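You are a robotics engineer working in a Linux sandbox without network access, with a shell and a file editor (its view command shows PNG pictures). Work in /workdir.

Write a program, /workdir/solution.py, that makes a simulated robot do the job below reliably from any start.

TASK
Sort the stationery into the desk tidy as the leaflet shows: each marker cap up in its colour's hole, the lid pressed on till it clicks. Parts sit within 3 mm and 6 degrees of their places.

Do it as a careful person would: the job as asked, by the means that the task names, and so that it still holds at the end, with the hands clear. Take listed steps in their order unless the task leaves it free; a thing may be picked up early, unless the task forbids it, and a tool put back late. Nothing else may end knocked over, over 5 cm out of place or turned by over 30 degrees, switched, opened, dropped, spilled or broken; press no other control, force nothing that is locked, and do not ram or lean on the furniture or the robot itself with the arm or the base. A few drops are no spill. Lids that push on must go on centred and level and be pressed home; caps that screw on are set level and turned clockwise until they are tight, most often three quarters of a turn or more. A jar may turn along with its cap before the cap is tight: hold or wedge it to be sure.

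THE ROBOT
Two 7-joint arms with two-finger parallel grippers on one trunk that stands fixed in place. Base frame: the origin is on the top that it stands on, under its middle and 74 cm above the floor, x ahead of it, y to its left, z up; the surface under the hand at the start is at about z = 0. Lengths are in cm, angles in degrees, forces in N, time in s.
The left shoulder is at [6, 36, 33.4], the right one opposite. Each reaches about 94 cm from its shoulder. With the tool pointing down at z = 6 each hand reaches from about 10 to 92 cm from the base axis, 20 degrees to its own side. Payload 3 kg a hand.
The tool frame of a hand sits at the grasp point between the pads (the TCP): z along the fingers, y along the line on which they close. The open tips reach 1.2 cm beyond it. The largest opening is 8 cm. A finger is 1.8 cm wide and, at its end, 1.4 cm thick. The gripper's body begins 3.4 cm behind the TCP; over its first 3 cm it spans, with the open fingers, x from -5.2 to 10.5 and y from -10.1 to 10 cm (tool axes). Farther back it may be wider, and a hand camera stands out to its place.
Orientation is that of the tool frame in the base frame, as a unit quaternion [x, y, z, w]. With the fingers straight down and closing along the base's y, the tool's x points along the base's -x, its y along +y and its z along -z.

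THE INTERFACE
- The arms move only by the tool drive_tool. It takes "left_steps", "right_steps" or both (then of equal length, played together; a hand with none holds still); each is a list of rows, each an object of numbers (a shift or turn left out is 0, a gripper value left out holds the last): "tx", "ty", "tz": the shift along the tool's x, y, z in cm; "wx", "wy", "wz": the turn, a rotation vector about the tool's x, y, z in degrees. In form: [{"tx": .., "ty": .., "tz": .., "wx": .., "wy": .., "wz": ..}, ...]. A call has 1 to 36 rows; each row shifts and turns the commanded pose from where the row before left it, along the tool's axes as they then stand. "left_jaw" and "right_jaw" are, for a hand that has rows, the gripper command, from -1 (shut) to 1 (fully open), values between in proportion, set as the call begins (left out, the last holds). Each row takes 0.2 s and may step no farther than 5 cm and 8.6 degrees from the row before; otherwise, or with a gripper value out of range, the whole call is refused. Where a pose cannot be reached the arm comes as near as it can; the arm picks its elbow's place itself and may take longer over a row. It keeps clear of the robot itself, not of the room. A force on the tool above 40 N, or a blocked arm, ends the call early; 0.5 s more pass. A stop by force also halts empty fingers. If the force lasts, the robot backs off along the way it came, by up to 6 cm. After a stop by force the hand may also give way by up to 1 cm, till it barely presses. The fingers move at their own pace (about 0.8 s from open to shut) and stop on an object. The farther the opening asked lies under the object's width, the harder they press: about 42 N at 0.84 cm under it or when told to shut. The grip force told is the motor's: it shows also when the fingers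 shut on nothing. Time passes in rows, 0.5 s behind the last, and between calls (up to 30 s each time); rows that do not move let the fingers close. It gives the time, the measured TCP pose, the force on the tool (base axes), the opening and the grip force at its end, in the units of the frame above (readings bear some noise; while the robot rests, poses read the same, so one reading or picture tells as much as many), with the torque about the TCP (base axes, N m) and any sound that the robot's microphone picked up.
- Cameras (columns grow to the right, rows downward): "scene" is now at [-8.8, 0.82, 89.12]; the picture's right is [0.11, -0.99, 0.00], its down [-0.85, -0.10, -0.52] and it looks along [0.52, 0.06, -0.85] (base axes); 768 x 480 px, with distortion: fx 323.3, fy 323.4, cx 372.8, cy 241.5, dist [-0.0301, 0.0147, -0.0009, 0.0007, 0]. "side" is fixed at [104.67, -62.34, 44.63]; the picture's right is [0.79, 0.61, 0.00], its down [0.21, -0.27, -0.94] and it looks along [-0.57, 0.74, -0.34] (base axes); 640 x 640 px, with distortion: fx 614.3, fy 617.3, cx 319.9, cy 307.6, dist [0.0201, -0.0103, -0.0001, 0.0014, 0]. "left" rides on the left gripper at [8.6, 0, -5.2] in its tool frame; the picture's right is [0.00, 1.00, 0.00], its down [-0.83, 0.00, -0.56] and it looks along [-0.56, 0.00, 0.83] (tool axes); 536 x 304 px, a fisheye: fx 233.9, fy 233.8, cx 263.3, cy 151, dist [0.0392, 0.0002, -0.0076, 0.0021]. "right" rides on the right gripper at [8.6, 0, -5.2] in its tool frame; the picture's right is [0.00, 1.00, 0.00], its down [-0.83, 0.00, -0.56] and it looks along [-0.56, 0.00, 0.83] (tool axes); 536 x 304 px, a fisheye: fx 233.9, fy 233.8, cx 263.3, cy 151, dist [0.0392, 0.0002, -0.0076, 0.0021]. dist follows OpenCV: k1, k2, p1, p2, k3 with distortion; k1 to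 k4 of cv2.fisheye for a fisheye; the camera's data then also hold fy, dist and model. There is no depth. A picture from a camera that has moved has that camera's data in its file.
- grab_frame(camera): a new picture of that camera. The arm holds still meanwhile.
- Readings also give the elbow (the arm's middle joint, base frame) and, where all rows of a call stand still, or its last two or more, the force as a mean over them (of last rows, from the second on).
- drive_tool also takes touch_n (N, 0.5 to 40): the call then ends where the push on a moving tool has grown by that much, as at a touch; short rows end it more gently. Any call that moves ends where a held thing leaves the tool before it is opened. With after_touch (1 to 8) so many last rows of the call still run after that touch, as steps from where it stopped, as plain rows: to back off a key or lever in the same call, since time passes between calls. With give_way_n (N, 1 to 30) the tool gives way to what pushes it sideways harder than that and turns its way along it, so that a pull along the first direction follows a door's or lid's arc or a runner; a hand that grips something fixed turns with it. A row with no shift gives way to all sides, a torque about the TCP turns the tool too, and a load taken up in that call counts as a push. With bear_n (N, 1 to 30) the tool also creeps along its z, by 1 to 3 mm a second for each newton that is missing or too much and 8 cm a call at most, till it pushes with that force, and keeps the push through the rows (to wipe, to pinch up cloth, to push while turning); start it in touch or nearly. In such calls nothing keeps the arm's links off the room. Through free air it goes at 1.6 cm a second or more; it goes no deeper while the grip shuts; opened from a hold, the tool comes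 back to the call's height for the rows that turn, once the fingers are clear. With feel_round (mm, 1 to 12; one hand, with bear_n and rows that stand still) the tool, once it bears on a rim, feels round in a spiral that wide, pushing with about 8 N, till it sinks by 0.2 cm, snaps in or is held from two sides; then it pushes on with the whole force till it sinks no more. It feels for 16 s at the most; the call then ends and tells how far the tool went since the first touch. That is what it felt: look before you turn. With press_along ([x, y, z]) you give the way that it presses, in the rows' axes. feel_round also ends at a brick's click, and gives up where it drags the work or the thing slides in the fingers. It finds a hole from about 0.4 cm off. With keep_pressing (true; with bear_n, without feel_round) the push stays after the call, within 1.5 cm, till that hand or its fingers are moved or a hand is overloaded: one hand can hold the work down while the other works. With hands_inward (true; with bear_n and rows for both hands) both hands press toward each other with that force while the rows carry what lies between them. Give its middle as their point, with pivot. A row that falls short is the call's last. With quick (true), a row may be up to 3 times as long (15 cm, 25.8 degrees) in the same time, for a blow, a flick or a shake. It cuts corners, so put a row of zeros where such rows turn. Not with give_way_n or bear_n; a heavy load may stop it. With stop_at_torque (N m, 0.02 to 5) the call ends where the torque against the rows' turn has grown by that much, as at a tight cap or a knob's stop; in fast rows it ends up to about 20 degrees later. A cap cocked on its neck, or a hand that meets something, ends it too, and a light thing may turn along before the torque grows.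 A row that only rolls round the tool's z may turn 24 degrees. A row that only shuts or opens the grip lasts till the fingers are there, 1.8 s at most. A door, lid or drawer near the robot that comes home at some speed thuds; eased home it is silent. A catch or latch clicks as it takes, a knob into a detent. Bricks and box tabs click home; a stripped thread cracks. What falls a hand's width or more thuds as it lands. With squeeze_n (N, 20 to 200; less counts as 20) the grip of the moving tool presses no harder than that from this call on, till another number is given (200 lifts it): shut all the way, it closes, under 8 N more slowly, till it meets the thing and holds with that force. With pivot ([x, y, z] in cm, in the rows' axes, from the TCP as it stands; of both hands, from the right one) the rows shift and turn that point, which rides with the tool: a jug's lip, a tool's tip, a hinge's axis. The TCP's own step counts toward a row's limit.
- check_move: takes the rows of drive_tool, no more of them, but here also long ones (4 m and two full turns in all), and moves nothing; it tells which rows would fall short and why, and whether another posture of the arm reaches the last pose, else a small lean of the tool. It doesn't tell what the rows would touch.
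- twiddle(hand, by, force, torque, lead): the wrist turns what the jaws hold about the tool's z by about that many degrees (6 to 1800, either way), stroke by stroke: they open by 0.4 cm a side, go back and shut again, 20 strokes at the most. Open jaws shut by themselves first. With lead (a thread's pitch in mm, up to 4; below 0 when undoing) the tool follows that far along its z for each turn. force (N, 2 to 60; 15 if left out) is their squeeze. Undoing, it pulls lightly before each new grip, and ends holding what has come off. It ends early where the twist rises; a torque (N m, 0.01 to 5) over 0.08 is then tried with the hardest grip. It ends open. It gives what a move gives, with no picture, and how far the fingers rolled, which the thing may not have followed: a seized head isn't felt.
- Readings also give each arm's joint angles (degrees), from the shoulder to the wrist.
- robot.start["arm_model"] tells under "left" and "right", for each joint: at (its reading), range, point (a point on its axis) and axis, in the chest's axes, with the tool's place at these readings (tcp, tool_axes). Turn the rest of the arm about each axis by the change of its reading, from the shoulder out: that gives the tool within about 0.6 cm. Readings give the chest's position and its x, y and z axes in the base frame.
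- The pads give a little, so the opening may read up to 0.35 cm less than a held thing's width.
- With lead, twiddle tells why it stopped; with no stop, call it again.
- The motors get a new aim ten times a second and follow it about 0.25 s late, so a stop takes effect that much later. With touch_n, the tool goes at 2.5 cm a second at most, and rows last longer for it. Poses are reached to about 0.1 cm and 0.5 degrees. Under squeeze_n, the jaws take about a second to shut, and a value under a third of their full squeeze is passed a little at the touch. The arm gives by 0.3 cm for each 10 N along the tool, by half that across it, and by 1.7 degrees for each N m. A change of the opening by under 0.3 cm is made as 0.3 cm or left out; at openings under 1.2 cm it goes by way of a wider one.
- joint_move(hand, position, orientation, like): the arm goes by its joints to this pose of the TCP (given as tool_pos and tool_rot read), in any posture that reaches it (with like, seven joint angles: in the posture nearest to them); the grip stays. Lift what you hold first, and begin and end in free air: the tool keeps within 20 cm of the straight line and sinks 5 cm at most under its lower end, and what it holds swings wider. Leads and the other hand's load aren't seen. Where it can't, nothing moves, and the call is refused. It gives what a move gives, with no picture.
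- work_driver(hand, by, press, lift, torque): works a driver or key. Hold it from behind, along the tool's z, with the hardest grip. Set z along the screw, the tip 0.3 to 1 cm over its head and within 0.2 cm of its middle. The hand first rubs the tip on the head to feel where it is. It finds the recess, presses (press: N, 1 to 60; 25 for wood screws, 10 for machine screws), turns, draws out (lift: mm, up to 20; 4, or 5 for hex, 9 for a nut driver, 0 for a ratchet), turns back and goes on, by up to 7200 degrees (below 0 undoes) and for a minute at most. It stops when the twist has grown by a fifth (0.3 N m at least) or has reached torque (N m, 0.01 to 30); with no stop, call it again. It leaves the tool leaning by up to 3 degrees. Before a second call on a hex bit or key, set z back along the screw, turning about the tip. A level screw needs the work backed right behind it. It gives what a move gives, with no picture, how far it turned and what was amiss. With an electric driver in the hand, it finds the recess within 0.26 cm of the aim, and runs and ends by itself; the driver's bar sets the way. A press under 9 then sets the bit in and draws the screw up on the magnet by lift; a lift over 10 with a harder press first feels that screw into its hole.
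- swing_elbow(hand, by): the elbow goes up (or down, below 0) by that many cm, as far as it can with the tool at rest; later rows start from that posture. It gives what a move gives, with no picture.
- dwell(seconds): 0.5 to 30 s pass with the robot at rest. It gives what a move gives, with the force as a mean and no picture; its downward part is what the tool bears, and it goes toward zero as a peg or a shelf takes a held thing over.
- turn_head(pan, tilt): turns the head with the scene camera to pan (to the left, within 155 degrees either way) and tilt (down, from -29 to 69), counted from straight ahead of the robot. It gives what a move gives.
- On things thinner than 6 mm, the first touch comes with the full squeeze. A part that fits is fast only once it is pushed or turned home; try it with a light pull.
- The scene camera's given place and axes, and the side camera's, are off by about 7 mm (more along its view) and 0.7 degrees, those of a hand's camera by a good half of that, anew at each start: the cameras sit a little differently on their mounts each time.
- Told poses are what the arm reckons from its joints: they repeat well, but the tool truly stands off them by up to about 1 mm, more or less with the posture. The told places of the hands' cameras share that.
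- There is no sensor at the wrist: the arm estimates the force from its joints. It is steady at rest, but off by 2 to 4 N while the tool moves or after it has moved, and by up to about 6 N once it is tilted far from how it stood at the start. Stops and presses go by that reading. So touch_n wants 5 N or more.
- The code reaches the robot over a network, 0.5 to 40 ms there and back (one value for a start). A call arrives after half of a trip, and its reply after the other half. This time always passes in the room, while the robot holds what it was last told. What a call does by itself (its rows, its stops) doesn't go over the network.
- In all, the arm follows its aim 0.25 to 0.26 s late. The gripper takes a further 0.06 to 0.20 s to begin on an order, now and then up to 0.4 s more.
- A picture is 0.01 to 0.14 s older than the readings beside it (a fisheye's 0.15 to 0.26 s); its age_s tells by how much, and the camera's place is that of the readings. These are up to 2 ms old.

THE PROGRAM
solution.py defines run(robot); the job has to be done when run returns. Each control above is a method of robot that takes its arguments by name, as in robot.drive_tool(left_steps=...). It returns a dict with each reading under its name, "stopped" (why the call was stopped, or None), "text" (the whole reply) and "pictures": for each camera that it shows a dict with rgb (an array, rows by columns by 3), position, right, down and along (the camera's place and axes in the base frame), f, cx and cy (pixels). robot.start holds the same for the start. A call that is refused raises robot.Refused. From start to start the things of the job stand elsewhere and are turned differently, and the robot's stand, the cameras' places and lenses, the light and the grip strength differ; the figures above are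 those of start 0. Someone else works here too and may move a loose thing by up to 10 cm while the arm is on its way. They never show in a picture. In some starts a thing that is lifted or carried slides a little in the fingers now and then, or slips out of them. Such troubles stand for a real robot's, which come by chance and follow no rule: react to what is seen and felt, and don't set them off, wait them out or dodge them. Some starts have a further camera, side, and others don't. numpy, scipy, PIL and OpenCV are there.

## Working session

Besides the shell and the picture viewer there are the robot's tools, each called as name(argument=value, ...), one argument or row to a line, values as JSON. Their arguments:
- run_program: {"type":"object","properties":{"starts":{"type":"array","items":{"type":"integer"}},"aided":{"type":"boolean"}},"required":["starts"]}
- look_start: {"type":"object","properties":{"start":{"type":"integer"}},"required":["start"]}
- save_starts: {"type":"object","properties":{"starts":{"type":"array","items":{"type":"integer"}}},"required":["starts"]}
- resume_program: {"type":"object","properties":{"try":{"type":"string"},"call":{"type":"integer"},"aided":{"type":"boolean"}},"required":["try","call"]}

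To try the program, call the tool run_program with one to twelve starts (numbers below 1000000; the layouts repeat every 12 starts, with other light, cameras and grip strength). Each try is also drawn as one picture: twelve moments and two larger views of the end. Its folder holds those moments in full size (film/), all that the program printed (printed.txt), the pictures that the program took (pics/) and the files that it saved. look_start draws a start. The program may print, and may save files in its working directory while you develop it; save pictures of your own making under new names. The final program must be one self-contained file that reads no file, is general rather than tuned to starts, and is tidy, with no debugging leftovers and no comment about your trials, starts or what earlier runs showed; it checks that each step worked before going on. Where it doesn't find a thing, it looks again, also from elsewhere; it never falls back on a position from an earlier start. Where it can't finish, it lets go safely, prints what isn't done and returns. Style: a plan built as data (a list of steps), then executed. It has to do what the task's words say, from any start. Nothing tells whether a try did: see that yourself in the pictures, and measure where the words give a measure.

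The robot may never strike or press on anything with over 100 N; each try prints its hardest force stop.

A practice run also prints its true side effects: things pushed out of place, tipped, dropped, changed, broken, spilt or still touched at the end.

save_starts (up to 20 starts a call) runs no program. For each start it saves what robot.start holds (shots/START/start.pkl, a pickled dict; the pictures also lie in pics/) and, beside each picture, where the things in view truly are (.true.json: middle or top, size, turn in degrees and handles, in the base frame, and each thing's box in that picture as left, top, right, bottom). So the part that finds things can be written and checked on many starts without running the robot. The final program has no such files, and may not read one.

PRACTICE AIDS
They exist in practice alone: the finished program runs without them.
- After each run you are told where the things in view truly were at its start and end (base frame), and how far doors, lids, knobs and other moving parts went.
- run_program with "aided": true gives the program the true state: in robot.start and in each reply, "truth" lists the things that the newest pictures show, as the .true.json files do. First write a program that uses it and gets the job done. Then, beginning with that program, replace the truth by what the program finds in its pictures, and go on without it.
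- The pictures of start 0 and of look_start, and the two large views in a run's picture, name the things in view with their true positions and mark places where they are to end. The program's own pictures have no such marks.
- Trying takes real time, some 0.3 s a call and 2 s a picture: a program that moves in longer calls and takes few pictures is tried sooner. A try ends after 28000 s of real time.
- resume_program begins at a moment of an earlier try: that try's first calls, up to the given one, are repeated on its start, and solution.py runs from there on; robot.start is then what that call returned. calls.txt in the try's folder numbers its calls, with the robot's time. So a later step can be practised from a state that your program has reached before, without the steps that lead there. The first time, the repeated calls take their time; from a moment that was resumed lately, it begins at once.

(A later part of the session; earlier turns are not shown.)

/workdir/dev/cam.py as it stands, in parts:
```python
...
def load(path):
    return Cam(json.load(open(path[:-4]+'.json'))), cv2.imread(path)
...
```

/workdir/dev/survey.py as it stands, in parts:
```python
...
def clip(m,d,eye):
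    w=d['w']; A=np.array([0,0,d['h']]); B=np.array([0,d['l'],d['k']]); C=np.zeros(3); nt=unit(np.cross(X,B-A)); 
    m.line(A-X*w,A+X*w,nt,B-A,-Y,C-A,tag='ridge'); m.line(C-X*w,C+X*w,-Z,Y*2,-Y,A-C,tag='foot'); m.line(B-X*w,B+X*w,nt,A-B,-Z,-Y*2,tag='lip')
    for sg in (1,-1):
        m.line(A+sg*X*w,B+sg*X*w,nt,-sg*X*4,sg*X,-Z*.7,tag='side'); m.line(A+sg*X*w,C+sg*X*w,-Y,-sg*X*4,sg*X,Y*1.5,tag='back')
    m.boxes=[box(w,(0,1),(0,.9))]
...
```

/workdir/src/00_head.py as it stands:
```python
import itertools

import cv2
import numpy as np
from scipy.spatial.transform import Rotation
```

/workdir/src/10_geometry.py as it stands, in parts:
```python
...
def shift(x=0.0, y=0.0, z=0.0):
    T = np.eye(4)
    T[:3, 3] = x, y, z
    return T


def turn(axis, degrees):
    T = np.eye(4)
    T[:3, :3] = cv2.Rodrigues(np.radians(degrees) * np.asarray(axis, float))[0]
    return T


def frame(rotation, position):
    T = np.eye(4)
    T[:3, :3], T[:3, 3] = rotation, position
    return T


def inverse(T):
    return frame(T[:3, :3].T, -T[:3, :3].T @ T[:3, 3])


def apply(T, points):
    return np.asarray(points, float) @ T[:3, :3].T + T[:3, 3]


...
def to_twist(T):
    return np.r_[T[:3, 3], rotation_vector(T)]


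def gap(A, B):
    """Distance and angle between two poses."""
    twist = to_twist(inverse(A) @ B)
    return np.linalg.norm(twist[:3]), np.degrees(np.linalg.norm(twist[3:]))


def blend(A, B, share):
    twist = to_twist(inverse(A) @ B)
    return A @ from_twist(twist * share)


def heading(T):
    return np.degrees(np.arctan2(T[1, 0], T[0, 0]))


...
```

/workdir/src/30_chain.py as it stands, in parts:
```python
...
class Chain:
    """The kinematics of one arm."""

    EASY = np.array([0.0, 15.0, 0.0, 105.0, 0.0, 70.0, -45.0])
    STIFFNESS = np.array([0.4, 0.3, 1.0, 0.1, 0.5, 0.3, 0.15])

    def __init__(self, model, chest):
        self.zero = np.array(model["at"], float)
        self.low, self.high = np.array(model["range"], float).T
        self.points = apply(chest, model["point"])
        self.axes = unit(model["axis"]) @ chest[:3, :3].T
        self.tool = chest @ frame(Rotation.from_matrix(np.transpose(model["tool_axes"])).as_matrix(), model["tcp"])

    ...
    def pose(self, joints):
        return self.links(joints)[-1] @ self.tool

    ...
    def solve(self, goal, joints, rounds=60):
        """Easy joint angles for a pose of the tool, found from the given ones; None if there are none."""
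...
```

```bash
cd /workdir; sed -i 's/0.5, 0.3, 0.15\])/0.5, 0.3, 0.05])/' src/30_chain.py
cat > dev/p1.py <<'E'

import pickle,re
np.set_printoptions(precision=2,suppress=True,linewidth=200)
DOWN=turn(Y,180)
class Arm:
    def __init__(s,robot,side,model):
        s.robot,s.side=robot,side; s.chain=Chain(model[side],shift(0,0,33.39)); s.read(robot.start)
    def read(s,r):
        s.reply=r; h=s.side; s.pose=frame(Rotation.from_quat(r[h+'_tool_rot']).as_matrix(),r[h+'_tool_pos']); s.joints=np.array(r[h+'_joint angles']); s.opening=r[h+'_opening']; s.force=np.array(r[h+'_wrist_force']); s.stopped=r['stopped']
    def drive(s,poses,step=3.5,rest=1,opening=None,say='',**o):
        rows=[]; at=s.pose
        for P in poses:
            d,a=gap(at,P); n=int(max(1,np.ceil(d/step),np.ceil(a/8))); A=at
            for i in range(n):
                N=blend(A,P,(i+1)/n); t=to_twist(inverse(at)@N); at=N
                rows.append(dict(zip(('tx','ty','tz','wx','wy','wz'),map(float,np.r_[t[:3],np.degrees(t[3:])]))))
        rows+=[dict(tx=0)]*rest
        if opening is not None: o[s.side+'_jaw']=float(np.clip(opening/4-1,-1,1))
        for i in range(0,len(rows),36):
            s.read(s.robot.drive_tool(**{s.side+'_steps':rows[i:i+36]},**o))
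            if s.stopped: break
        if say or s.stopped:
            print(say,s.side,'pos',s.pose[:3,3],'err',s.pose[:3,3]-at[:3,3],round(gap(at,s.pose)[1],2),'F',s.force,'open',s.opening,s.reply[s.side+'_gripper_force'],'t',s.reply['time'],'STOP' if s.stopped else '',s.stopped or '')
            extra=[l for l in s.reply['text'].split('\n') if not re.match(r'(left_|right_|time|chest|head|truth)',l)]
            if extra: print('    |',' | '.join(extra)[:600])
    def settle(s,P,tol=0.05):
        for i in range(5):
            d,a=gap(s.pose,P)
            if d<tol and a<0.3: break
            s.drive([P if a>0.3 else frame(s.pose[:3,:3],P[:3,3])],rest=2)
    def posture(s,P):
        qs=[s.chain.solve(P,np.array([0,15,0,105,j5,70,j7],float)) for j5,j7 in ((0,-45),(0,60),(0,-150),(80,0),(-80,-45))]
        qs=[q for q in qs if q is not None]
        return min(qs,key=lambda q:(Chain.STIFFNESS*(q-Chain.EASY)**2).sum())
    def travel(s,P,z=None):
        z=z or max(s.pose[2,3],P[2,3],20)
        A=shift(z=max(0,z-s.pose[2,3]))@s.pose; B=shift(z=max(0,z-P[2,3]))@P
        qa=s.chain.solve(A,s.joints); qb=s.posture(B); n=int(np.abs(qa-qb).max()/7)+2
        path=[s.chain.pose(qa+(qb-qa)*u) for u in np.linspace(0,1,n)[1:-1]]
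        s.drive([A]+path+[B])
        dq=np.abs(s.joints-qb).max()
        if dq>15 or gap(s.pose,B)[0]>.5:
            print('posture off',s.joints,qb,gap(s.pose,B)); t=s.reply['time']
            s.read(s.robot.joint_move(hand=s.side,position=B[:3,3].tolist(),orientation=Rotation.from_matrix(B[:3,:3]).as_quat().tolist(),like=qb.tolist())); print('  now',s.joints,s.reply['time']-t)
        s.drive([P],rest=2)
    def jaw(s,w,**o): s.drive([],rest=6 if w>0 else 8,opening=w,say='jaw',**o)
    def snap(s,tag):
        r=s.robot.grab_frame(camera=s.side); print('   pic',tag); return r
class Exp:
    def __init__(s,robot):
        s.r=robot; s.L=Arm(robot,'left',MODEL); s.R=Arm(robot,'right',MODEL)
    def truth(s,cam='scene'):
        t=s.r.grab_frame(camera=cam)['truth']; s.T=t['things'] if isinstance(t,dict) else t; return s.T
    def get(s,name,near=None):
        c=[t for t in s.T if name in t['name']]
        if near is not None: c.sort(key=lambda t:np.linalg.norm(np.array(t['centre'][:2])-near[:2]))
        t=c[0]; return shift(*t['centre'])@turn(Z,t['yaw'])
    def report(s,name):
        s.truth(); B=s.get('bamboo')@shift(z=-.9)
        for t in s.T:
            if name in t['name']: print('  ==',t['name'],apply(inverse(B),t['centre']),'yaw',t['yaw']-heading(B),'tilt',t['tilt'],t['foot_top_z'])
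    def best(s,a,pairs):
        def cost(p):
            try: return sum((Chain.STIFFNESS*(a.posture(T)-Chain.EASY)**2).sum() for T in p)
            except ValueError: return 1e9
        return min(pairs,key=cost)
    def pick(s,a,G,w,up=7,squeeze=25,tag=''):
        print('---- pick',tag)
        a.drive([],opening=w); a.travel(shift(z=up)@G); a.settle(shift(z=up)@G); a.snap(tag+' pre')
        a.drive([shift(z=2)@G]); a.drive([G],step=.5,touch_n=6,say='down'); a.snap(tag+' at'); a.jaw(0,squeeze_n=squeeze); s.G=a.pose; a.snap(tag+' shut')
        a.drive([shift(z=up)@G],step=2,say='lift'); a.snap(tag+' lifted')
    def place(s,a,P,w,up=3,over=.25,z=None,tag='',opening=True):
        a.travel(shift(z=up)@P,z); a.settle(shift(z=up)@P); a.snap(tag+' hover')
        a.drive([shift(z=-over)@P],step=.4,touch_n=6,say='set',rest=2); print('     above place',a.pose[:3,3]-P[:3,3]); a.snap(tag+' set')
        if opening: s.leave(a,w,tag)
    def leave(s,a,w,tag,way=None):
        a.jaw(w); a.snap(tag+' open'); a.drive(way or [shift(z=8)@a.pose],step=2,say='leave'); a.snap(tag+' after')
    def park(s,a):
        sg=1 if a.side=='left' else -1
        a.travel(shift(45,6+sg*44,30)@DOWN)
    def simple(s,a,name,T,goals,grasps,w,w2,**k):
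        G,P=s.best(a,[(T@g,Q@g) for g in grasps for Q in goals])
        s.pick(a,G,w,tag=name,up=k.pop('lift',7)); s.place(a,P@inverse(G)@s.G if 0 else P,w2,tag=name,**k)
def run(robot):
    e=Exp(robot); L,R=e.L,e.R
    e.park(L); e.truth(); B=lambda:e.get('bamboo')@shift(z=-.9)
    Q=[turn(Z,a) for a in (0,90,180,270)]; H=Q[::2]
    e.simple(R,'pot',e.get('mesh')@shift(z=-4.5),[B()@shift(-11.8,0,1)@q for q in Q],[q@shift(z=8)@DOWN for q in Q],8,8); e.report('mesh')
    e.simple(R,'grid',e.get('grid')@shift(z=-2.2),[e.get('mesh')@shift(z=4.5-2.2)@turn(Z,heading(B())-heading(e.get('mesh')))],[q@shift(z=3.9)@DOWN for q in Q],3,2.5,up=3.5,z=22); e.report('grid')
    for col,a,hx,hy in (('red',R,-1,-1),('black',R,-1,1),('green',L,1,-1),('blue',L,1,1)):
        if col=='green': e.park(R)
        M=e.get(col); M[2,3]=1.75; M=M@turn(X,-90)
        g=frame(np.array([Z,-X,-Y]).T*1.,[0,0,4.6]); g=frame(np.array([Z,np.cross(Y,Z),Y]).T,[0,-.4,4.6])
        G=M@g; e.pick(a,G,3.5,tag=col)
        try: C=e.get('grid')
        except IndexError: pass
        hole=C@shift(1.8*hx,1.8*hy); hole[2,3]=.9+1+.2+6.75
        P=hole@turn(Z,90*hx)@g
        e.place(a,P,2.2,up=10.2,over=.4,z=26,tag=col,opening=False)
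        e.leave(a,2.3,col,[a.pose@shift(z=-4),shift(z=8)@a.pose@shift(z=-4)]); e.report(col)
    e.simple(L,'case',e.get('case')@shift(z=-2.3),[B()@shift(5.2,0,1)@q for q in H],[q@shift(0,4.475,3.6)@DOWN for q in H],2.5,1.6); e.park(L); e.report('case')
    K=e.get('case')@shift(z=-2.3); K=K if abs(heading(inverse(B())@K))<90 else K@Q[2]
    for x,near in ((3.76,np.array([48,-20])),(-3.76,np.array([48,-30]))):
        e.truth()
        e.simple(R,'divider',e.get('divider',near)@shift(z=-1.95),[K@shift(x,0,.25)@q for q in H],[q@shift(z=3.5)@Q[1]@DOWN for q in H],2,1.5,up=5.2); e.park(R); e.report('divider')
    for i in range(2):
        e.simple(L,'memo',e.get('memo',np.array([70,30]))@shift(z=-.85),[K@shift(0,0,3.1)@q for q in H],[q@shift(z=2.05)@DOWN for q in H],7,6,over=0); e.park(L); e.report('memo')
    for col,a,x in (('pink',R,-6.9),('green',L,6.9)):
        T=e.get(col+' clip'); T[2,3]=.9
        e.simple(a,col,T,[K@shift(x,0,4.2)],[q0@shift(0,-2.7,1.4)@q@DOWN for q0 in Q[:1] for q in H],6,5,over=0); e.park(a); e.report(col+' clip')
    e.simple(L,'lid',e.get('lid')@shift(z=-1.4),[K@shift(0,0,3.85)@q for q in H],[q@shift(z=2.3)@DOWN for q in H],3.5,3,over=.3,opening=False)
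    L.drive([],rest=12,bear_n=15,say='press15'); L.drive([],rest=12,bear_n=30,say='press30'); e.leave(L,3,'lid'); e.park(L); e.report('')
E
python - <<'E'
import pickle
s=pickle.load(open('/workdir/shots/3/start.pkl','rb'))
open('/workdir/dev/model.py','w').write('MODEL='+repr(s['arm_model'])+'\n')
E
cat src/00_head.py src/10_geometry.py src/30_chain.py dev/model.py dev/p1.py > solution.py; python -c "import solution"; cat runs/005_start3/calls.txt | head; grep -n -i truth dev/e*.py
```

```text
1 2.6 s drive_tool
2 3.5 s drive_tool
3 3.6 s grab_frame
4 4.5 s drive_tool
5 4.5 s grab_frame
6 5.5 s drive_tool
7 5.5 s grab_frame
8 6.5 s drive_tool
9 7.4 s drive_tool
10 8.9 s dwell
```

```bash
cd /workdir; sed -i "s/M=e.get(col); /M=e.get(col+' flip'); /; s/e.report(col)$/e.report(col+' flip')/" dev/p1.py; grep -n "flip" dev/p1.py | cut -c1-150; cat src/00_head.py src/10_geometry.py src/30_chain.py dev/model.py dev/p1.py > solution.py; python -c "import solution"
```

```text
92:        M=e.get(col+' flip'); M[2,3]=1.75; M=M@turn(X,-90)
100:        e.leave(a,2.3,col,[a.pose@shift(z=-4),shift(z=8)@a.pose@shift(z=-4)]); e.report(col+' flip')
```

run_program(
  starts=[3],
  aided=true,
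)

```text
start 3: the program crashed; ended at 305 s after 212 calls; force stops 0; side effects: tidy divider1 is still touched; picture: runs/006_start3/film.png
truly, at the start (base frame, cm): bamboo base middle [46.5, 11.8, 1.8], turned 90.0 degrees; mesh pot middle [34.9, -19.2, 5.4], turned 107.0 degrees; marker grid middle [54.5, -13.7, 3.1], turned 170.0 degrees; red flipchart marker middle [62.8, -6.9, 1.7], turned 96.0 degrees; black flipchart marker middle [62.7, -0.7, 1.7], turned -94.0 degrees; green flipchart marker middle [62.6, 5.1, 1.7], turned 83.0 degrees; blue flipchart marker middle [62.6, 10.8, 1.7], turned 94.0 degrees; frosted case middle [46.0, 36.8, 3.2], turned -178.0 degrees; divider middle [48.0, -26.7, 3.4], turned 90.0 degrees; memo block middle [63.5, 18.8, 1.8], turned 81.0 degrees; divider middle [48.0, -22.7, 3.4], turned 90.0 degrees; memo block middle [64.5, 28.3, 1.8], turned 104.0 degrees; big pink clip middle [65.0, -16.2, 1.4], turned 160.0 degrees; big green clip middle [64.5, 39.8, 1.4], turned 25.0 degrees; frosted lid middle [46.0, 50.0, 2.3], turned 180.0 degrees; stationery board middle [52.5, 12.8, 0.5], turned 90.0 degrees
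truly, at the end (base frame, cm): bamboo base middle [46.5, 11.8, 1.8], turned 90.0 degrees; mesh pot middle [46.6, 0.1, 6.4], turned 90.0 degrees; marker grid middle [46.6, 0.1, 10.9], turned 90.0 degrees; red flipchart marker middle [48.4, -1.7, 9.1], turned 1.0 degrees; black flipchart marker middle [44.9, -1.7, 9.1], turned 0.0 degrees; green flipchart marker middle [48.5, 2.0, 9.1], turned -180.0 degrees; blue flipchart marker middle [44.8, 1.9, 9.1], turned -180.0 degrees; frosted case middle [46.0, 36.8, 3.2], turned -178.0 degrees; divider middle [48.0, -26.7, 3.4], turned 90.0 degrees; memo block middle [63.5, 18.8, 1.8], turned 81.0 degrees; divider middle [48.0, -22.8, 10.4], turned 90.0 degrees; memo block middle [64.5, 28.3, 1.8], turned 104.0 degrees; big pink clip middle [65.0, -16.2, 1.4], turned 160.0 degrees; big green clip middle [64.5, 39.8, 1.4], turned 25.0 degrees; frosted lid middle [46.0, 50.0, 2.3], turned -180.0 degrees; slotted block middle [48.0, -24.7, 1.7], turned 90.0 degrees
z of: [190.0, -230.0]
     above place [-0.07 -0.01 -0.28]
   pic case set
jaw left pos [50.91 16.99  5.22] err [0. 0. 0.] 0.0 F [-0.5  0.9  2.6] open 1.61 0.0 t 274.7  
    | left joints allow a turn about the tool's z of: [190.0, -230.0]
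   pic case open
leave left pos [50.91 17.04 13.15] err [ 0.    0.05 -0.07] 0.0 F [-2.7  1.2  0.7] open 1.61 0.1 t 276.2  
    | left joints allow a turn about the tool's z of: [150.0, -190.0]
   pic case after
  == frosted case [25.   0.5  2.3] yaw -268.0 tilt 0 [0.9, 5.5]
---- pick divider
   pic divider pre
down right pos [ 48.   -22.67   4.93] err [ 0.    0.03 -0.02] 0.34 F [-0.3  1.2  0.6] open 2.02 0.1 t 300.5  
    | right joints allow a turn about the tool's z of: [330.0, -90.0]
   pic divider at
jaw right pos [ 47.98 -22.67   4.94] err [-0.02  0.    0.01] 0.36 F [ 0.7  1.1 -0.2] open 0.19 26.9 t 303.2  
    | right joints allow a turn about the tool's z of: [330.0, -90.0]
   pic divider shut
lift right pos [ 47.96 -22.73  11.96] err [-0.04 -0.03  0.01] 0.16 F [ 0.9 -1.3 -1. ] open 0.19 26.7 t 304.8  
    | right joints allow a turn about the tool's z of: [290.0, -40.0]
   pic divider lifted
Traceback (most recent call last):
  File "solution.py", line 251, in run
    e.simple(R,'divider',e.get('divider',near)@shift(z=-1.95),[K@shift(x,0,.25)@q for q in H],[q@shift(z=3.5)@Q[1]@DOWN for q in H],2,1.5,up=5.2); e.park(R); e.report('divider')
    ~~~~~~~~^^^^^^^^^^^^^^^^^^^^^^^^^^^^^^^^^^^^^^^^^^^^^^^^^^^^^^^^^^^^^^^^^^^^^^^^^^^^^^^^^^^^^^^^^^^^^^^^^^^^^^^^^^^^^^^^^^^^^^^^^^^^^^^^^^^^^
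  File "solution.py", line 229, in simple
    s.pick(a,G,w,tag=name,up=k.pop('lift',7)); s.place(a,P@inverse(G)@s.G if 0 else P,w2,tag=name,**k)
                                               ~~~~~~~^^^^^^^^^^^^^^^^^^^^^^^^^^^^^^^^^^^^^^^^^^^^^^^^
  File "solution.py", line 219, in place
    a.travel(shift(z=up)@P,z); a.settle(shift(z=up)@P); a.snap(tag+' hover')
    ~~~~~~~~^^^^^^^^^^^^^^^^^
  File "solution.py", line 184, in travel
    qa=s.chain.solve(A,s.joints); qb=s.posture(B); n=int(np.abs(qa-qb).max()/7)+2
                                     ~~~~~~~~~^^^
  File "solution.py", line 180, in posture
    return min(qs,key=lambda q:(Chain.STIFFNESS*(q-Chain.EASY)**2).sum())
ValueError: min() iterable argument is empty
```

```bash
cd /workdir; grep -v "joints allow" runs/006_start3/printed.txt | grep -v "^   pic" | cut -c1-220; ls runs/006_start3/pics | grep png | tr '\n' ' '
```

```text
---- pick pot
down right pos [ 34.89 -19.21   8.95] err [-0.01 -0.01  0.05] 0.25 F [-0.6  0.  -0.1] open 7.99 0.2 t 16.7  
jaw right pos [ 34.88 -19.21   8.95] err [-0.01  0.    0.  ] 0.16 F [-0.9  0.4  0.4] open 7.61 25.6 t 19.3  
lift right pos [ 34.93 -19.18  15.94] err [0.03 0.02 0.04] 0.36 F [-0.5 -0.9 -2.7] open 7.61 25.6 t 20.9  
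set right pos [46.54  0.06  9.95] err [0.04 0.06 0.3 ] 0.16 F [ 0.   0.3 -0.1] open 7.61 26.0 t 30.9 STOP stopped in row 10 (right hand): the force on the tool changed by as much as was asked; the commanded pose now lies
     above place [0.04 0.06 0.05]
jaw right pos [46.54  0.06  9.94] err [ 0.    0.   -0.01] 0.0 F [-0.1  0.2 -0.6] open 7.99 0.0 t 32.9  
leave right pos [46.55  0.07 17.93] err [ 0.01  0.01 -0.01] 0.11 F [ 0.2  0.9 -1.1] open 7.99 0.0 t 34.6  
  == mesh pot [-11.7  -0.1   5.5] yaw 0.0 tilt 0 [1.9, 10.9]
---- pick grid
down right pos [ 54.53 -13.74   4.75] err [ 0.03 -0.04 -0.05] 0.12 F [-0.8 -0.1  0.3] open 2.9 0.1 t 46.8  
jaw right pos [ 54.5  -13.67   4.76] err [-0.03  0.07  0.01] 0.44 F [ 0.6 -0.3 -0.4] open 0.94 26.8 t 49.8  
lift right pos [ 54.48 -13.76  11.82] err [-0.02 -0.06  0.02] 0.45 F [-0.5 -0.3 -1.4] open 0.94 26.0 t 51.4  
set right pos [46.58  0.07 12.54] err [-0.02 -0.03  0.19] 0.26 F [ 0.3 -1.7  0.9] open 0.94 26.6 t 62.2 STOP stopped in row 12 (right hand): the force on the tool changed by as much as was asked; the commanded pose now l
     above place [-0.02 -0.03 -0.06]
jaw right pos [46.57  0.07 12.54] err [-0.01  0.    0.  ] 0.0 F [ 0.2 -1.6  0.5] open 2.54 0.0 t 64.3  
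leave right pos [46.58  0.07 20.55] err [0.01 0.   0.01] 0.0 F [ 0.  -1.2 -1.4] open 2.54 0.1 t 66.1  
  == marker grid [-11.7  -0.1  10. ] yaw 0.0 tilt 0 [8.7, 13.1]
---- pick red
down right pos [58.18 -7.35  2.14] err [-0.05  0.03 -0.01] 0.35 F [-0.3 -1.5 -1. ] open 3.55 0.0 t 79.5  
jaw right pos [58.18 -7.35  2.14] err [0. 0. 0.] 0.0 F [-0.6 -1.4 -1. ] open 1.61 25.7 t 82.6  
lift right pos [58.2  -7.37  9.18] err [-0.03  0.01  0.03] 0.28 F [ 0.3  0.2 -1. ] open 1.61 25.6 t 84.2  
set right pos [48.43 -2.15 13.61] err [ 0.03 -0.05  0.56] 0.0 F [-2.8  2.5  0.7] open 1.61 25.3 t 100.0 STOP stopped in row 28 (right hand): the force on the tool changed by as much as was asked; the commanded pose now l
     above place [ 0.03 -0.05  0.16]
jaw right pos [48.43 -2.15 13.6 ] err [ 0.    0.   -0.01] 0.16 F [-2.4  2.7 -0.5] open 2.3 0.2 t 102.0  
leave right pos [48.39 -6.17 21.6 ] err [-0.04 -0.02 -0.01] 0.0 F [-2.6  3.7 -0.5] open 2.3 0.1 t 104.1  
  == red flipchart marker [-13.6  -1.9   8.2] yaw -90.0 tilt 0 [2.3, 15.8]
---- pick black
down right pos [67.31 -1.09  2.17] err [ 0.02 -0.07  0.02] 0.51 F [-0.3 -0.2 -0.3] open 3.5 0.1 t 126.5  
jaw right pos [67.3  -1.09  2.15] err [-0.01  0.   -0.02] 0.0 F [-0.3 -0.2 -0.4] open 1.61 21.6 t 129.4  
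lift right pos [67.27 -1.    9.13] err [-0.02  0.02 -0.02] 0.47 F [ 0.  -1.1 -1.1] open 1.61 22.0 t 131.0  
set right pos [44.87 -2.08 13.65] err [0.07 0.02 0.6 ] 0.28 F [-1.5  3.6  0.9] open 1.61 21.3 t 150.6 STOP stopped in row 27 (right hand): the force on the tool changed by as much as was asked; the commanded pose now lie
     above place [0.07 0.02 0.2 ]
jaw right pos [44.87 -2.08 13.65] err [0. 0. 0.] 0.1 F [-1.6  3.6 -0.2] open 2.3 0.0 t 152.6  
leave right pos [44.82 -6.09 21.67] err [-0.04 -0.01  0.  ] 0.0 F [-2.6  3.5 -1.2] open 2.3 0.1 t 154.6  
  == black flipchart marker [-13.5   1.6   8.2] yaw -90.0 tilt 0 [2.3, 15.8]
---- pick green
down left pos [58.01  5.71  2.14] err [-0.02  0.05 -0.01] 0.28 F [-1.3  0.   3. ] open 3.55 0.0 t 174.1  
jaw left pos [58.    5.71  2.13] err [-0.01  0.   -0.01] 0.0 F [-1.2  0.   3. ] open 1.58 24.6 t 176.9  
lift left pos [58.    5.69  9.2 ] err [-0.03  0.03  0.05] 0.47 F [-1.9  0.4  0.5] open 1.58 24.8 t 178.5  
set left pos [48.48  2.34 13.66] err [0.08 0.04 0.61] 0.23 F [-1.   7.3  0.6] open 1.58 25.0 t 195.3 STOP stopped in row 28 (left hand): the force on the tool changed by as much as was asked; the commanded pose now lies 
     above place [0.08 0.04 0.21]
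jaw left pos [48.48  2.34 13.66] err [0. 0. 0.] 0.19 F [-1.   7.1 -0.5] open 2.28 0.0 t 197.3  
leave left pos [48.38  6.33 21.64] err [-0.08 -0.01 -0.02] 0.0 F [-0.3  8.  -1.8] open 2.28 0.0 t 199.3  
  == green flipchart marker [-9.8 -2.   8.2] yaw -270.0 tilt 0 [2.3, 15.8]
---- pick blue
down left pos [57.98 10.57  2.14] err [-0.03  0.09 -0.01] 0.27 F [-1.2  0.6  2.8] open 3.48 0.1 t 216.4  
jaw left pos [57.97 10.55  2.12] err [-0.01 -0.02 -0.02] 0.0 F [-1.1  0.6  2.7] open 1.58 25.0 t 219.2  
lift left pos [58.08 10.48  9.21] err [0.07 0.   0.06] 0.27 F [-0.7  1.1  2.6] open 1.58 24.6 t 220.8  
set left pos [44.83  2.25 13.62] err [ 0.03 -0.05  0.57] 0.0 F [0.2 5.6 0.4] open 1.58 24.4 t 238.8 STOP stopped in row 28 (left hand): the force on the tool changed by as much as was asked; the commanded pose now lies o
     above place [ 0.03 -0.05  0.17]
jaw left pos [44.83  2.25 13.62] err [0. 0. 0.] 0.23 F [ 0.3  5.8 -0.6] open 2.28 0.1 t 240.8  
leave left pos [44.81  6.29 21.6 ] err [-0.02  0.04 -0.02] 0.23 F [-0.3  5.  -2.5] open 2.28 0.0 t 243.2  
  == blue flipchart marker [-9.9  1.7  8.2] yaw -270.0 tilt 0 [2.3, 15.8]
---- pick case
down left pos [45.86 41.27  4.49] err [ 0.02 -0.   -0.01] 0.17 F [-1.3  1.3  3.9] open 2.59 0.0 t 254.8  
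jaw left pos [45.87 41.23  4.5 ] err [ 0.01 -0.04  0.01] 0.36 F [-0.7  2.4  3.5] open 0.29 25.4 t 258.1  
lift left pos [45.77 41.22 11.41] err [-0.07 -0.05 -0.09] 0.26 F [0.  1.5 0.6] open 0.0 33.4 t 259.5 STOP stopped in row 5 (left hand): the held thing left the tool; the commanded pose is now the measured one
set left pos [50.91 16.99  5.22] err [-0.07 -0.01 -0.03] 0.36 F [-0.4  0.9  2.6] open 0.0 33.2 t 272.5  
     above place [-0.07 -0.01 -0.28]
jaw left pos [50.91 16.99  5.22] err [0. 0. 0.] 0.0 F [-0.5  0.9  2.6] open 1.61 0.0 t 274.7  
leave left pos [50.91 17.04 13.15] err [ 0.    0.05 -0.07] 0.0 F [-2.7  1.2  0.7] open 1.61 0.1 t 276.2  
  == frosted case [25.   0.5  2.3] yaw -268.0 tilt 0 [0.9, 5.5]
---- pick divider
down right pos [ 48.   -22.67   4.93] err [ 0.    0.03 -0.02] 0.34 F [-0.3  1.2  0.6] open 2.02 0.1 t 300.5  
jaw right pos [ 47.98 -22.67   4.94] err [-0.02  0.    0.01] 0.36 F [ 0.7  1.1 -0.2] open 0.19 26.9 t 303.2  
lift right pos [ 47.96 -22.73  11.96] err [-0.04 -0.03  0.01] 0.16 F [ 0.9 -1.3 -1. ] open 0.19 26.7 t 304.8  
Traceback (most recent call last):
  File "solution.py", line 251, in run
    e.simple(R,'divider',e.get('divider',near)@shift(z=-1.95),[K@shift(x,0,.25)@q for q in H],[q@shift(z=3.5)@Q[1]@DOWN for q in H],2,1.5,up=5.2); e.park(R); e.report('divider')
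    ~~~~~~~~^^^^^^^^^^^^^^^^^^^^^^^^^^^^^^^^^^^^^^^^^^^^^^^^^^^^^^^^^^^^^^^^^^^^^^^^^^^^^^^^^^^^^^^^^^^^^^^^^^^^^^^^^^^^^^^^^^^^^^^^^^^^^^^^^^^^^
  File "solution.py", line 229, in simple
    s.pick(a,G,w,tag=name,up=k.pop('lift',7)); s.place(a,P@inverse(G)@s.G if 0 else P,w2,tag=name,**k)
                                               ~~~~~~~^^^^^^^^^^^^^^^^^^^^^^^^^^^^^^^^^^^^^^^^^^^^^^^^
  File "solution.py", line 219, in place
    a.travel(shift(z=up)@P,z); a.settle(shift(z=up)@P); a.snap(tag+' hover')
    ~~~~~~~~^^^^^^^^^^^^^^^^^
  File "solution.py", line 184, in travel
    qa=s.chain.solve(A,s.joints); qb=s.posture(B); n=int(np.abs(qa-qb).max()/7)+2
                                     ~~~~~~~~~^^^
  File "solution.py", line 180, in posture
    return min(qs,key=lambda q:(Chain.STIFFNESS*(q-Chain.EASY)**2).sum())
ValueError: min() iterable argument is empty
000_left.png 000_right.png 000_scene.png 000_side.png 003_scene.png 010_right.png 014_right.png 016_right.png 019_right.png 025_right.png 027_right.png 030_right.png 032_right.png 033_scene.png 040_right.png 044_right.png 046_right.png 048_right.png 054_right.png 057_right.png 059_right.png 061_right.png 062_scene.png 072_right.png 076_right.png 078_right.png 081_right.png 088_right.png 091_right.png 093_right.png 095_right.png 096_scene.png 108_right.png 112_right.png 114_right.png 116_right.png 121_right.png 124_right.png 126_right.png 128_right.png 129_scene.png 137_left.png 141_left.png 143_left.png 145_left.png 153_left.png 156_left.png 158_left.png 160_left.png 161_scene.png 171_left.png 174_left.png 176_left.png 178_left.png 187_left.png 190_left.png 192_left.png 194_left.png 195_scene.png 199_left.png 202_left.png 205_left.png 207_left.png 213_left.png 216_left.png 218_left.png 220_left.png 223_scene.png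 224_scene.png 234_right.png 237_right.png 239_right.png 241_right.png 
```

View /workdir/runs/006_start3/film.png

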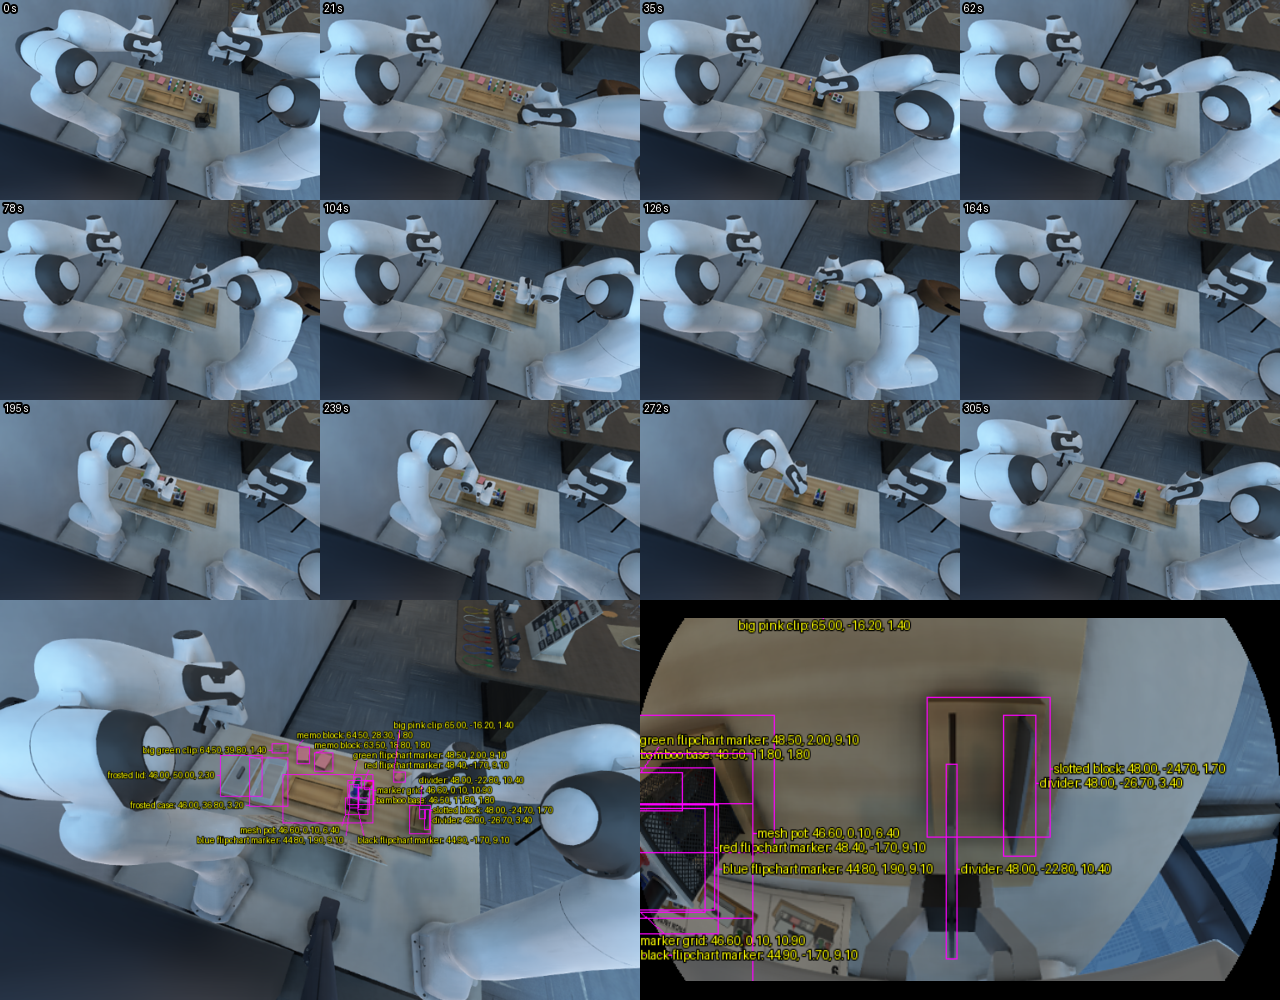

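```bash
cd /workdir; cat dev/mont.py; P=runs/006_start3/pics; python dev/mont.py /tmp/a.png 1.6 2 - $P/199_left.png $P/202_left.png $P/205_left.png $P/207_left.png $P/237_right.png $P/241_right.png; grep -n "the commanded pose" runs/006_start3/printed.txt | head -3 | cut -c100-600; grep "   |" runs/006_start3/printed.txt | grep -v "^    | [a-z]* joints allow a turn about the tool's z of: [^|]*$" | head
```

```text
import sys,cv2,numpy as np
# usage: mont.py out scale cols crop(x0,y0,x1,y1|-) files...
out,sc,cols,crop=sys.argv[1],float(sys.argv[2]),int(sys.argv[3]),sys.argv[4]
ims=[]
for f in sys.argv[5:]:
    i=cv2.imread(f)
    if crop!='-':
        x0,y0,x1,y1=map(int,crop.split(',')); i=i[y0:y1,x0:x1]
    i=cv2.resize(i,None,fx=sc,fy=sc,interpolation=cv2.INTER_CUBIC if sc>1 else cv2.INTER_AREA)
    cv2.putText(i,f.split('/')[-1],(4,14),0,0.5,(0,255,255),1); ims.append(i)
h=max(i.shape[0] for i in ims); w=max(i.shape[1] for i in ims)
ims=[cv2.copyMakeBorder(i,0,h-i.shape[0],0,w-i.shape[1],0) for i in ims]
while len(ims)%cols: ims.append(np.zeros_like(ims[0]))
cv2.imwrite(out,np.vstack([np.hstack(ims[i:i+cols]) for i in range(0,len(ims),cols)]))
30.9 STOP stopped in row 10 (right hand): the force on the tool changed by as much as was asked; the commanded pose now lies on the row's line, as far along as the tool got
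t hand): the force on the tool changed by as much as was asked; the commanded pose now lies on the row's line, as far along as the tool got
 t 62.2 STOP stopped in row 12 (right hand): the force on the tool changed by as much as was asked; the commanded pose now lies on the row's line, as far along as the tool got
    | right joints allow a turn about the tool's z of: [210.0, -200.0] | stopped in row 10 (right hand): the force on the tool changed by as much as was asked; the commanded pose now lies on the row's line, as far along as the tool got
    | right joints allow a turn about the tool's z of: [80.0, -290.0] | stopped in row 12 (right hand): the force on the tool changed by as much as was asked; the commanded pose now lies on the row's line, as far along as the tool got
    | right joints allow a turn about the tool's z of: [100.0, -220.0] | stopped in row 28 (right hand): the force on the tool changed by as much as was asked; the commanded pose now lies on the row's line, as far along as the tool got
    | right joints allow a turn about the tool's z of: [100.0, -220.0] | stopped in row 27 (right hand): the force on the tool changed by as much as was asked; the commanded pose now lies on the row's line, as far along as the tool got
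    | left joints allow a turn about the tool's z of: [220.0, -100.0] | stopped in row 28 (left hand): the force on the tool changed by as much as was asked; the commanded pose now lies on the row's line, as far along as the tool got
    | left joints allow a turn about the tool's z of: [220.0, -100.0] | stopped in row 28 (left hand): the force on the tool changed by as much as was asked; the commanded pose now lies on the row's line, as far along as the tool got
    | left joints allow a turn about the tool's z of: [200.0, -120.0] | stopped in row 5 (left hand): the held thing left the tool; the commanded pose is now the measured one
```

View /tmp/a.png

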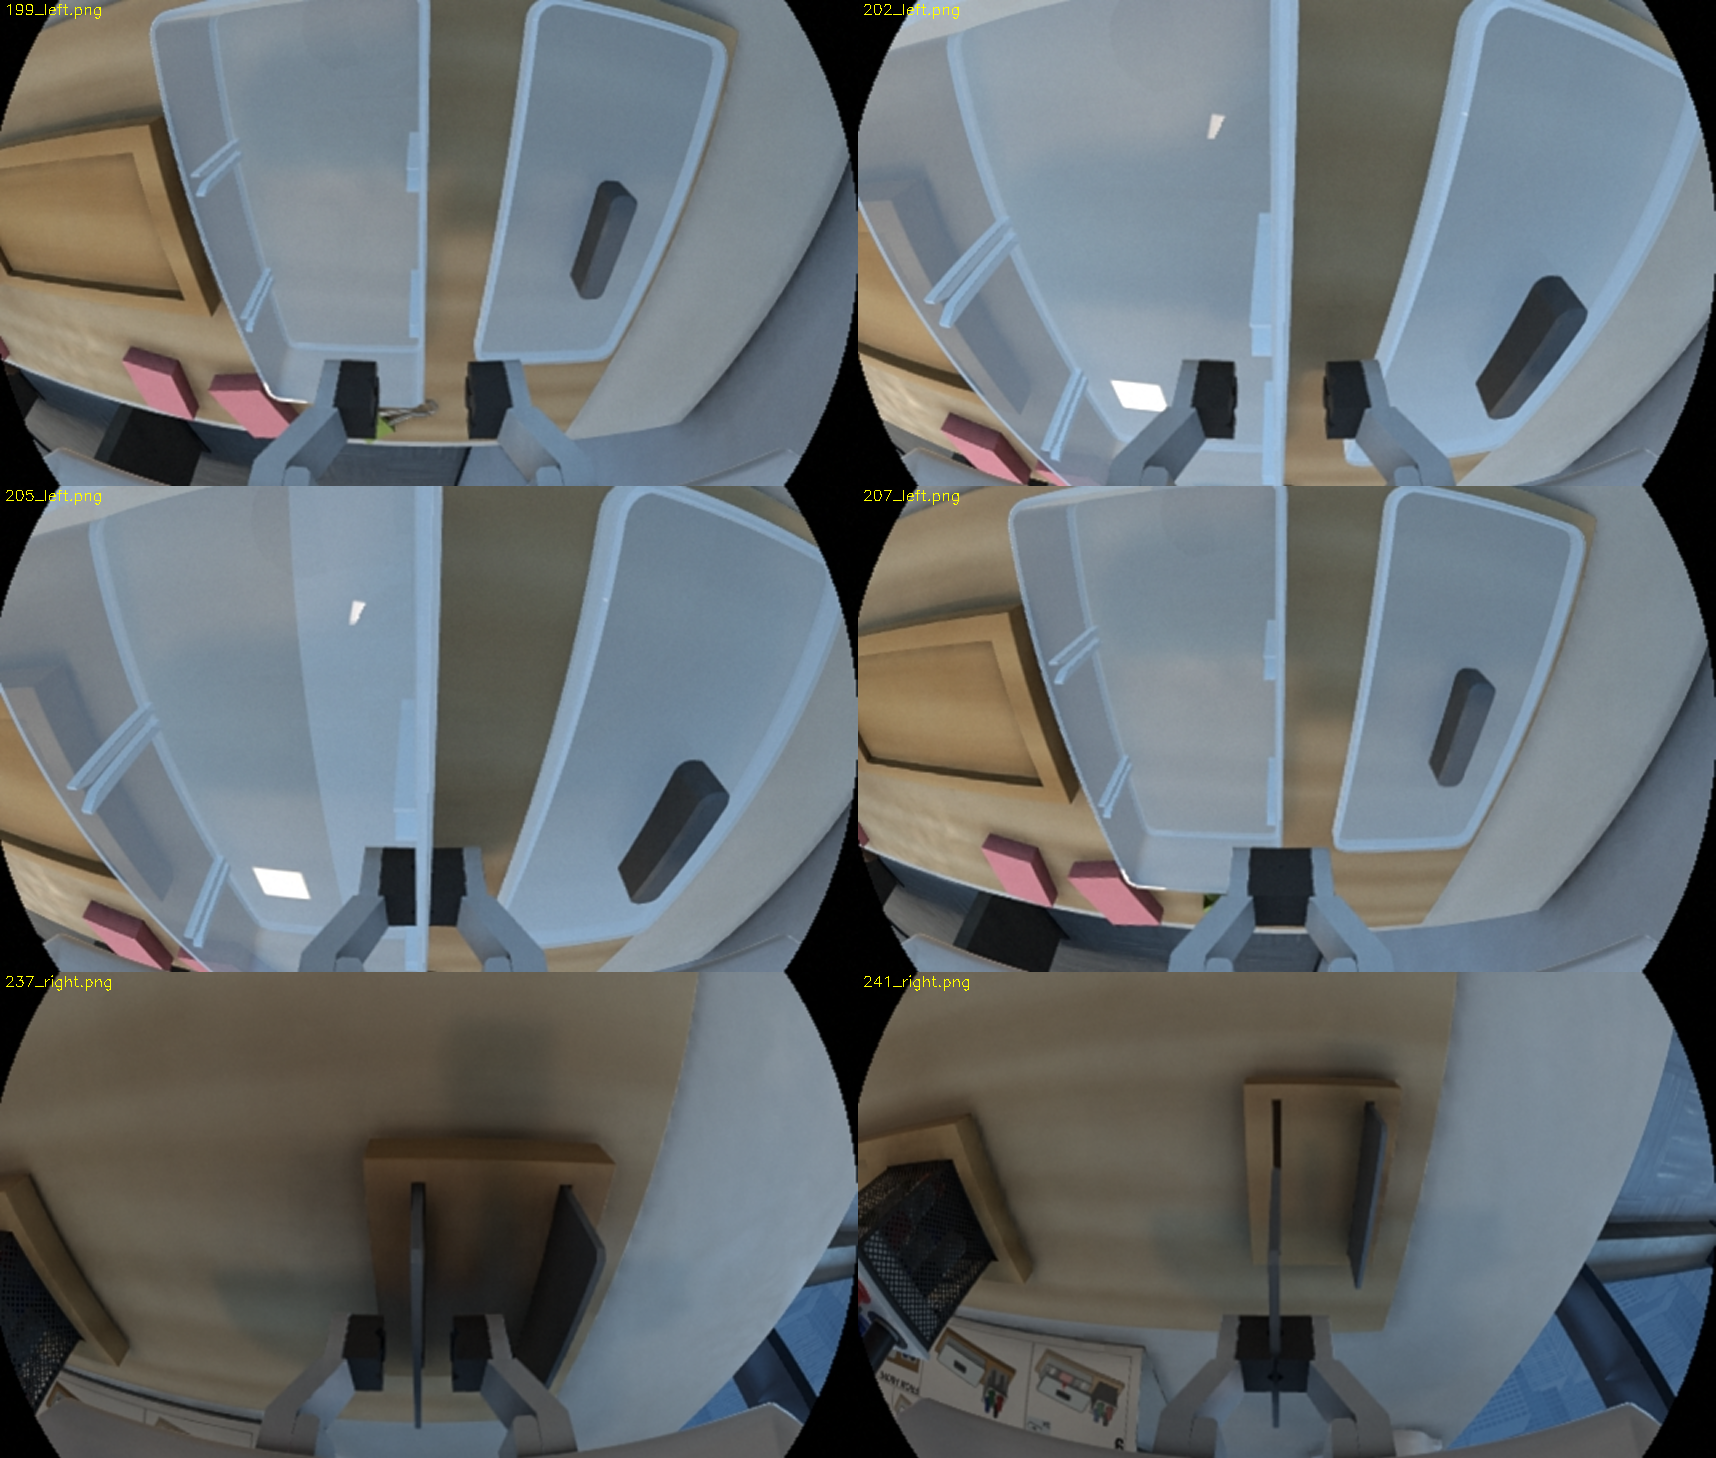

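```bash
cd /workdir; sed -n 165,200p runs/006_start3/calls.txt | tr '\n' ';'
python - <<'E'
s=open('/workdir/dev/p1.py').read()
a=s.index("    e.simple(R,'pot'"); b=s.index("    e.simple(L,'case'")
s=s[:a]+s[b:]
s=s.replace("e.park(L); e.truth(); B=","e.truth(); B=")
s=s.replace("a.drive([shift(z=up)@G],step=2,say='lift'); a.snap(tag+' lifted')","a.drive([shift(z=1.5)@G],step=.5,say='lift1'); a.snap(tag+' lifted1'); a.drive([shift(z=up)@G],step=1.5,say='lift'); a.snap(tag+' lifted')")
s=s.replace("if not re.match(r'(left_|right_|time|chest|head|truth)',l)","if not re.match(r'(left|right|time|chest|head|truth|stopped)',l)")
open('/workdir/dev/p2.py','w').write(s)
E
cat src/00_head.py src/10_geometry.py src/30_chain.py dev/model.py dev/p2.py > solution.py; python -c "import solution"
```

```text
165 240.8 s drive_tool;166 240.8 s grab_frame;167 243.2 s drive_tool;168 243.2 s grab_frame;169 243.2 s grab_frame;170 244.7 s drive_tool;171 250.3 s drive_tool;172 251.8 s drive_tool;173 251.9 s grab_frame;174 253.0 s drive_tool;175 254.8 s drive_tool;176 254.8 s grab_frame;177 258.1 s drive_tool;178 258.2 s grab_frame;179 259.5 s drive_tool;180 259.6 s grab_frame;181 264.5 s drive_tool;182 266.3 s drive_tool;183 267.4 s drive_tool;184 268.6 s drive_tool;185 269.7 s drive_tool;186 269.7 s grab_frame;187 272.5 s drive_tool;188 272.5 s grab_frame;189 274.7 s drive_tool;190 274.7 s grab_frame;191 276.2 s drive_tool;192 276.3 s grab_frame;193 281.2 s drive_tool;194 282.4 s drive_tool;195 282.4 s grab_frame;196 282.4 s grab_frame;197 284.3 s drive_tool;198 289.9 s drive_tool;199 292.1 s drive_tool;200 293.2 s drive_tool;
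```

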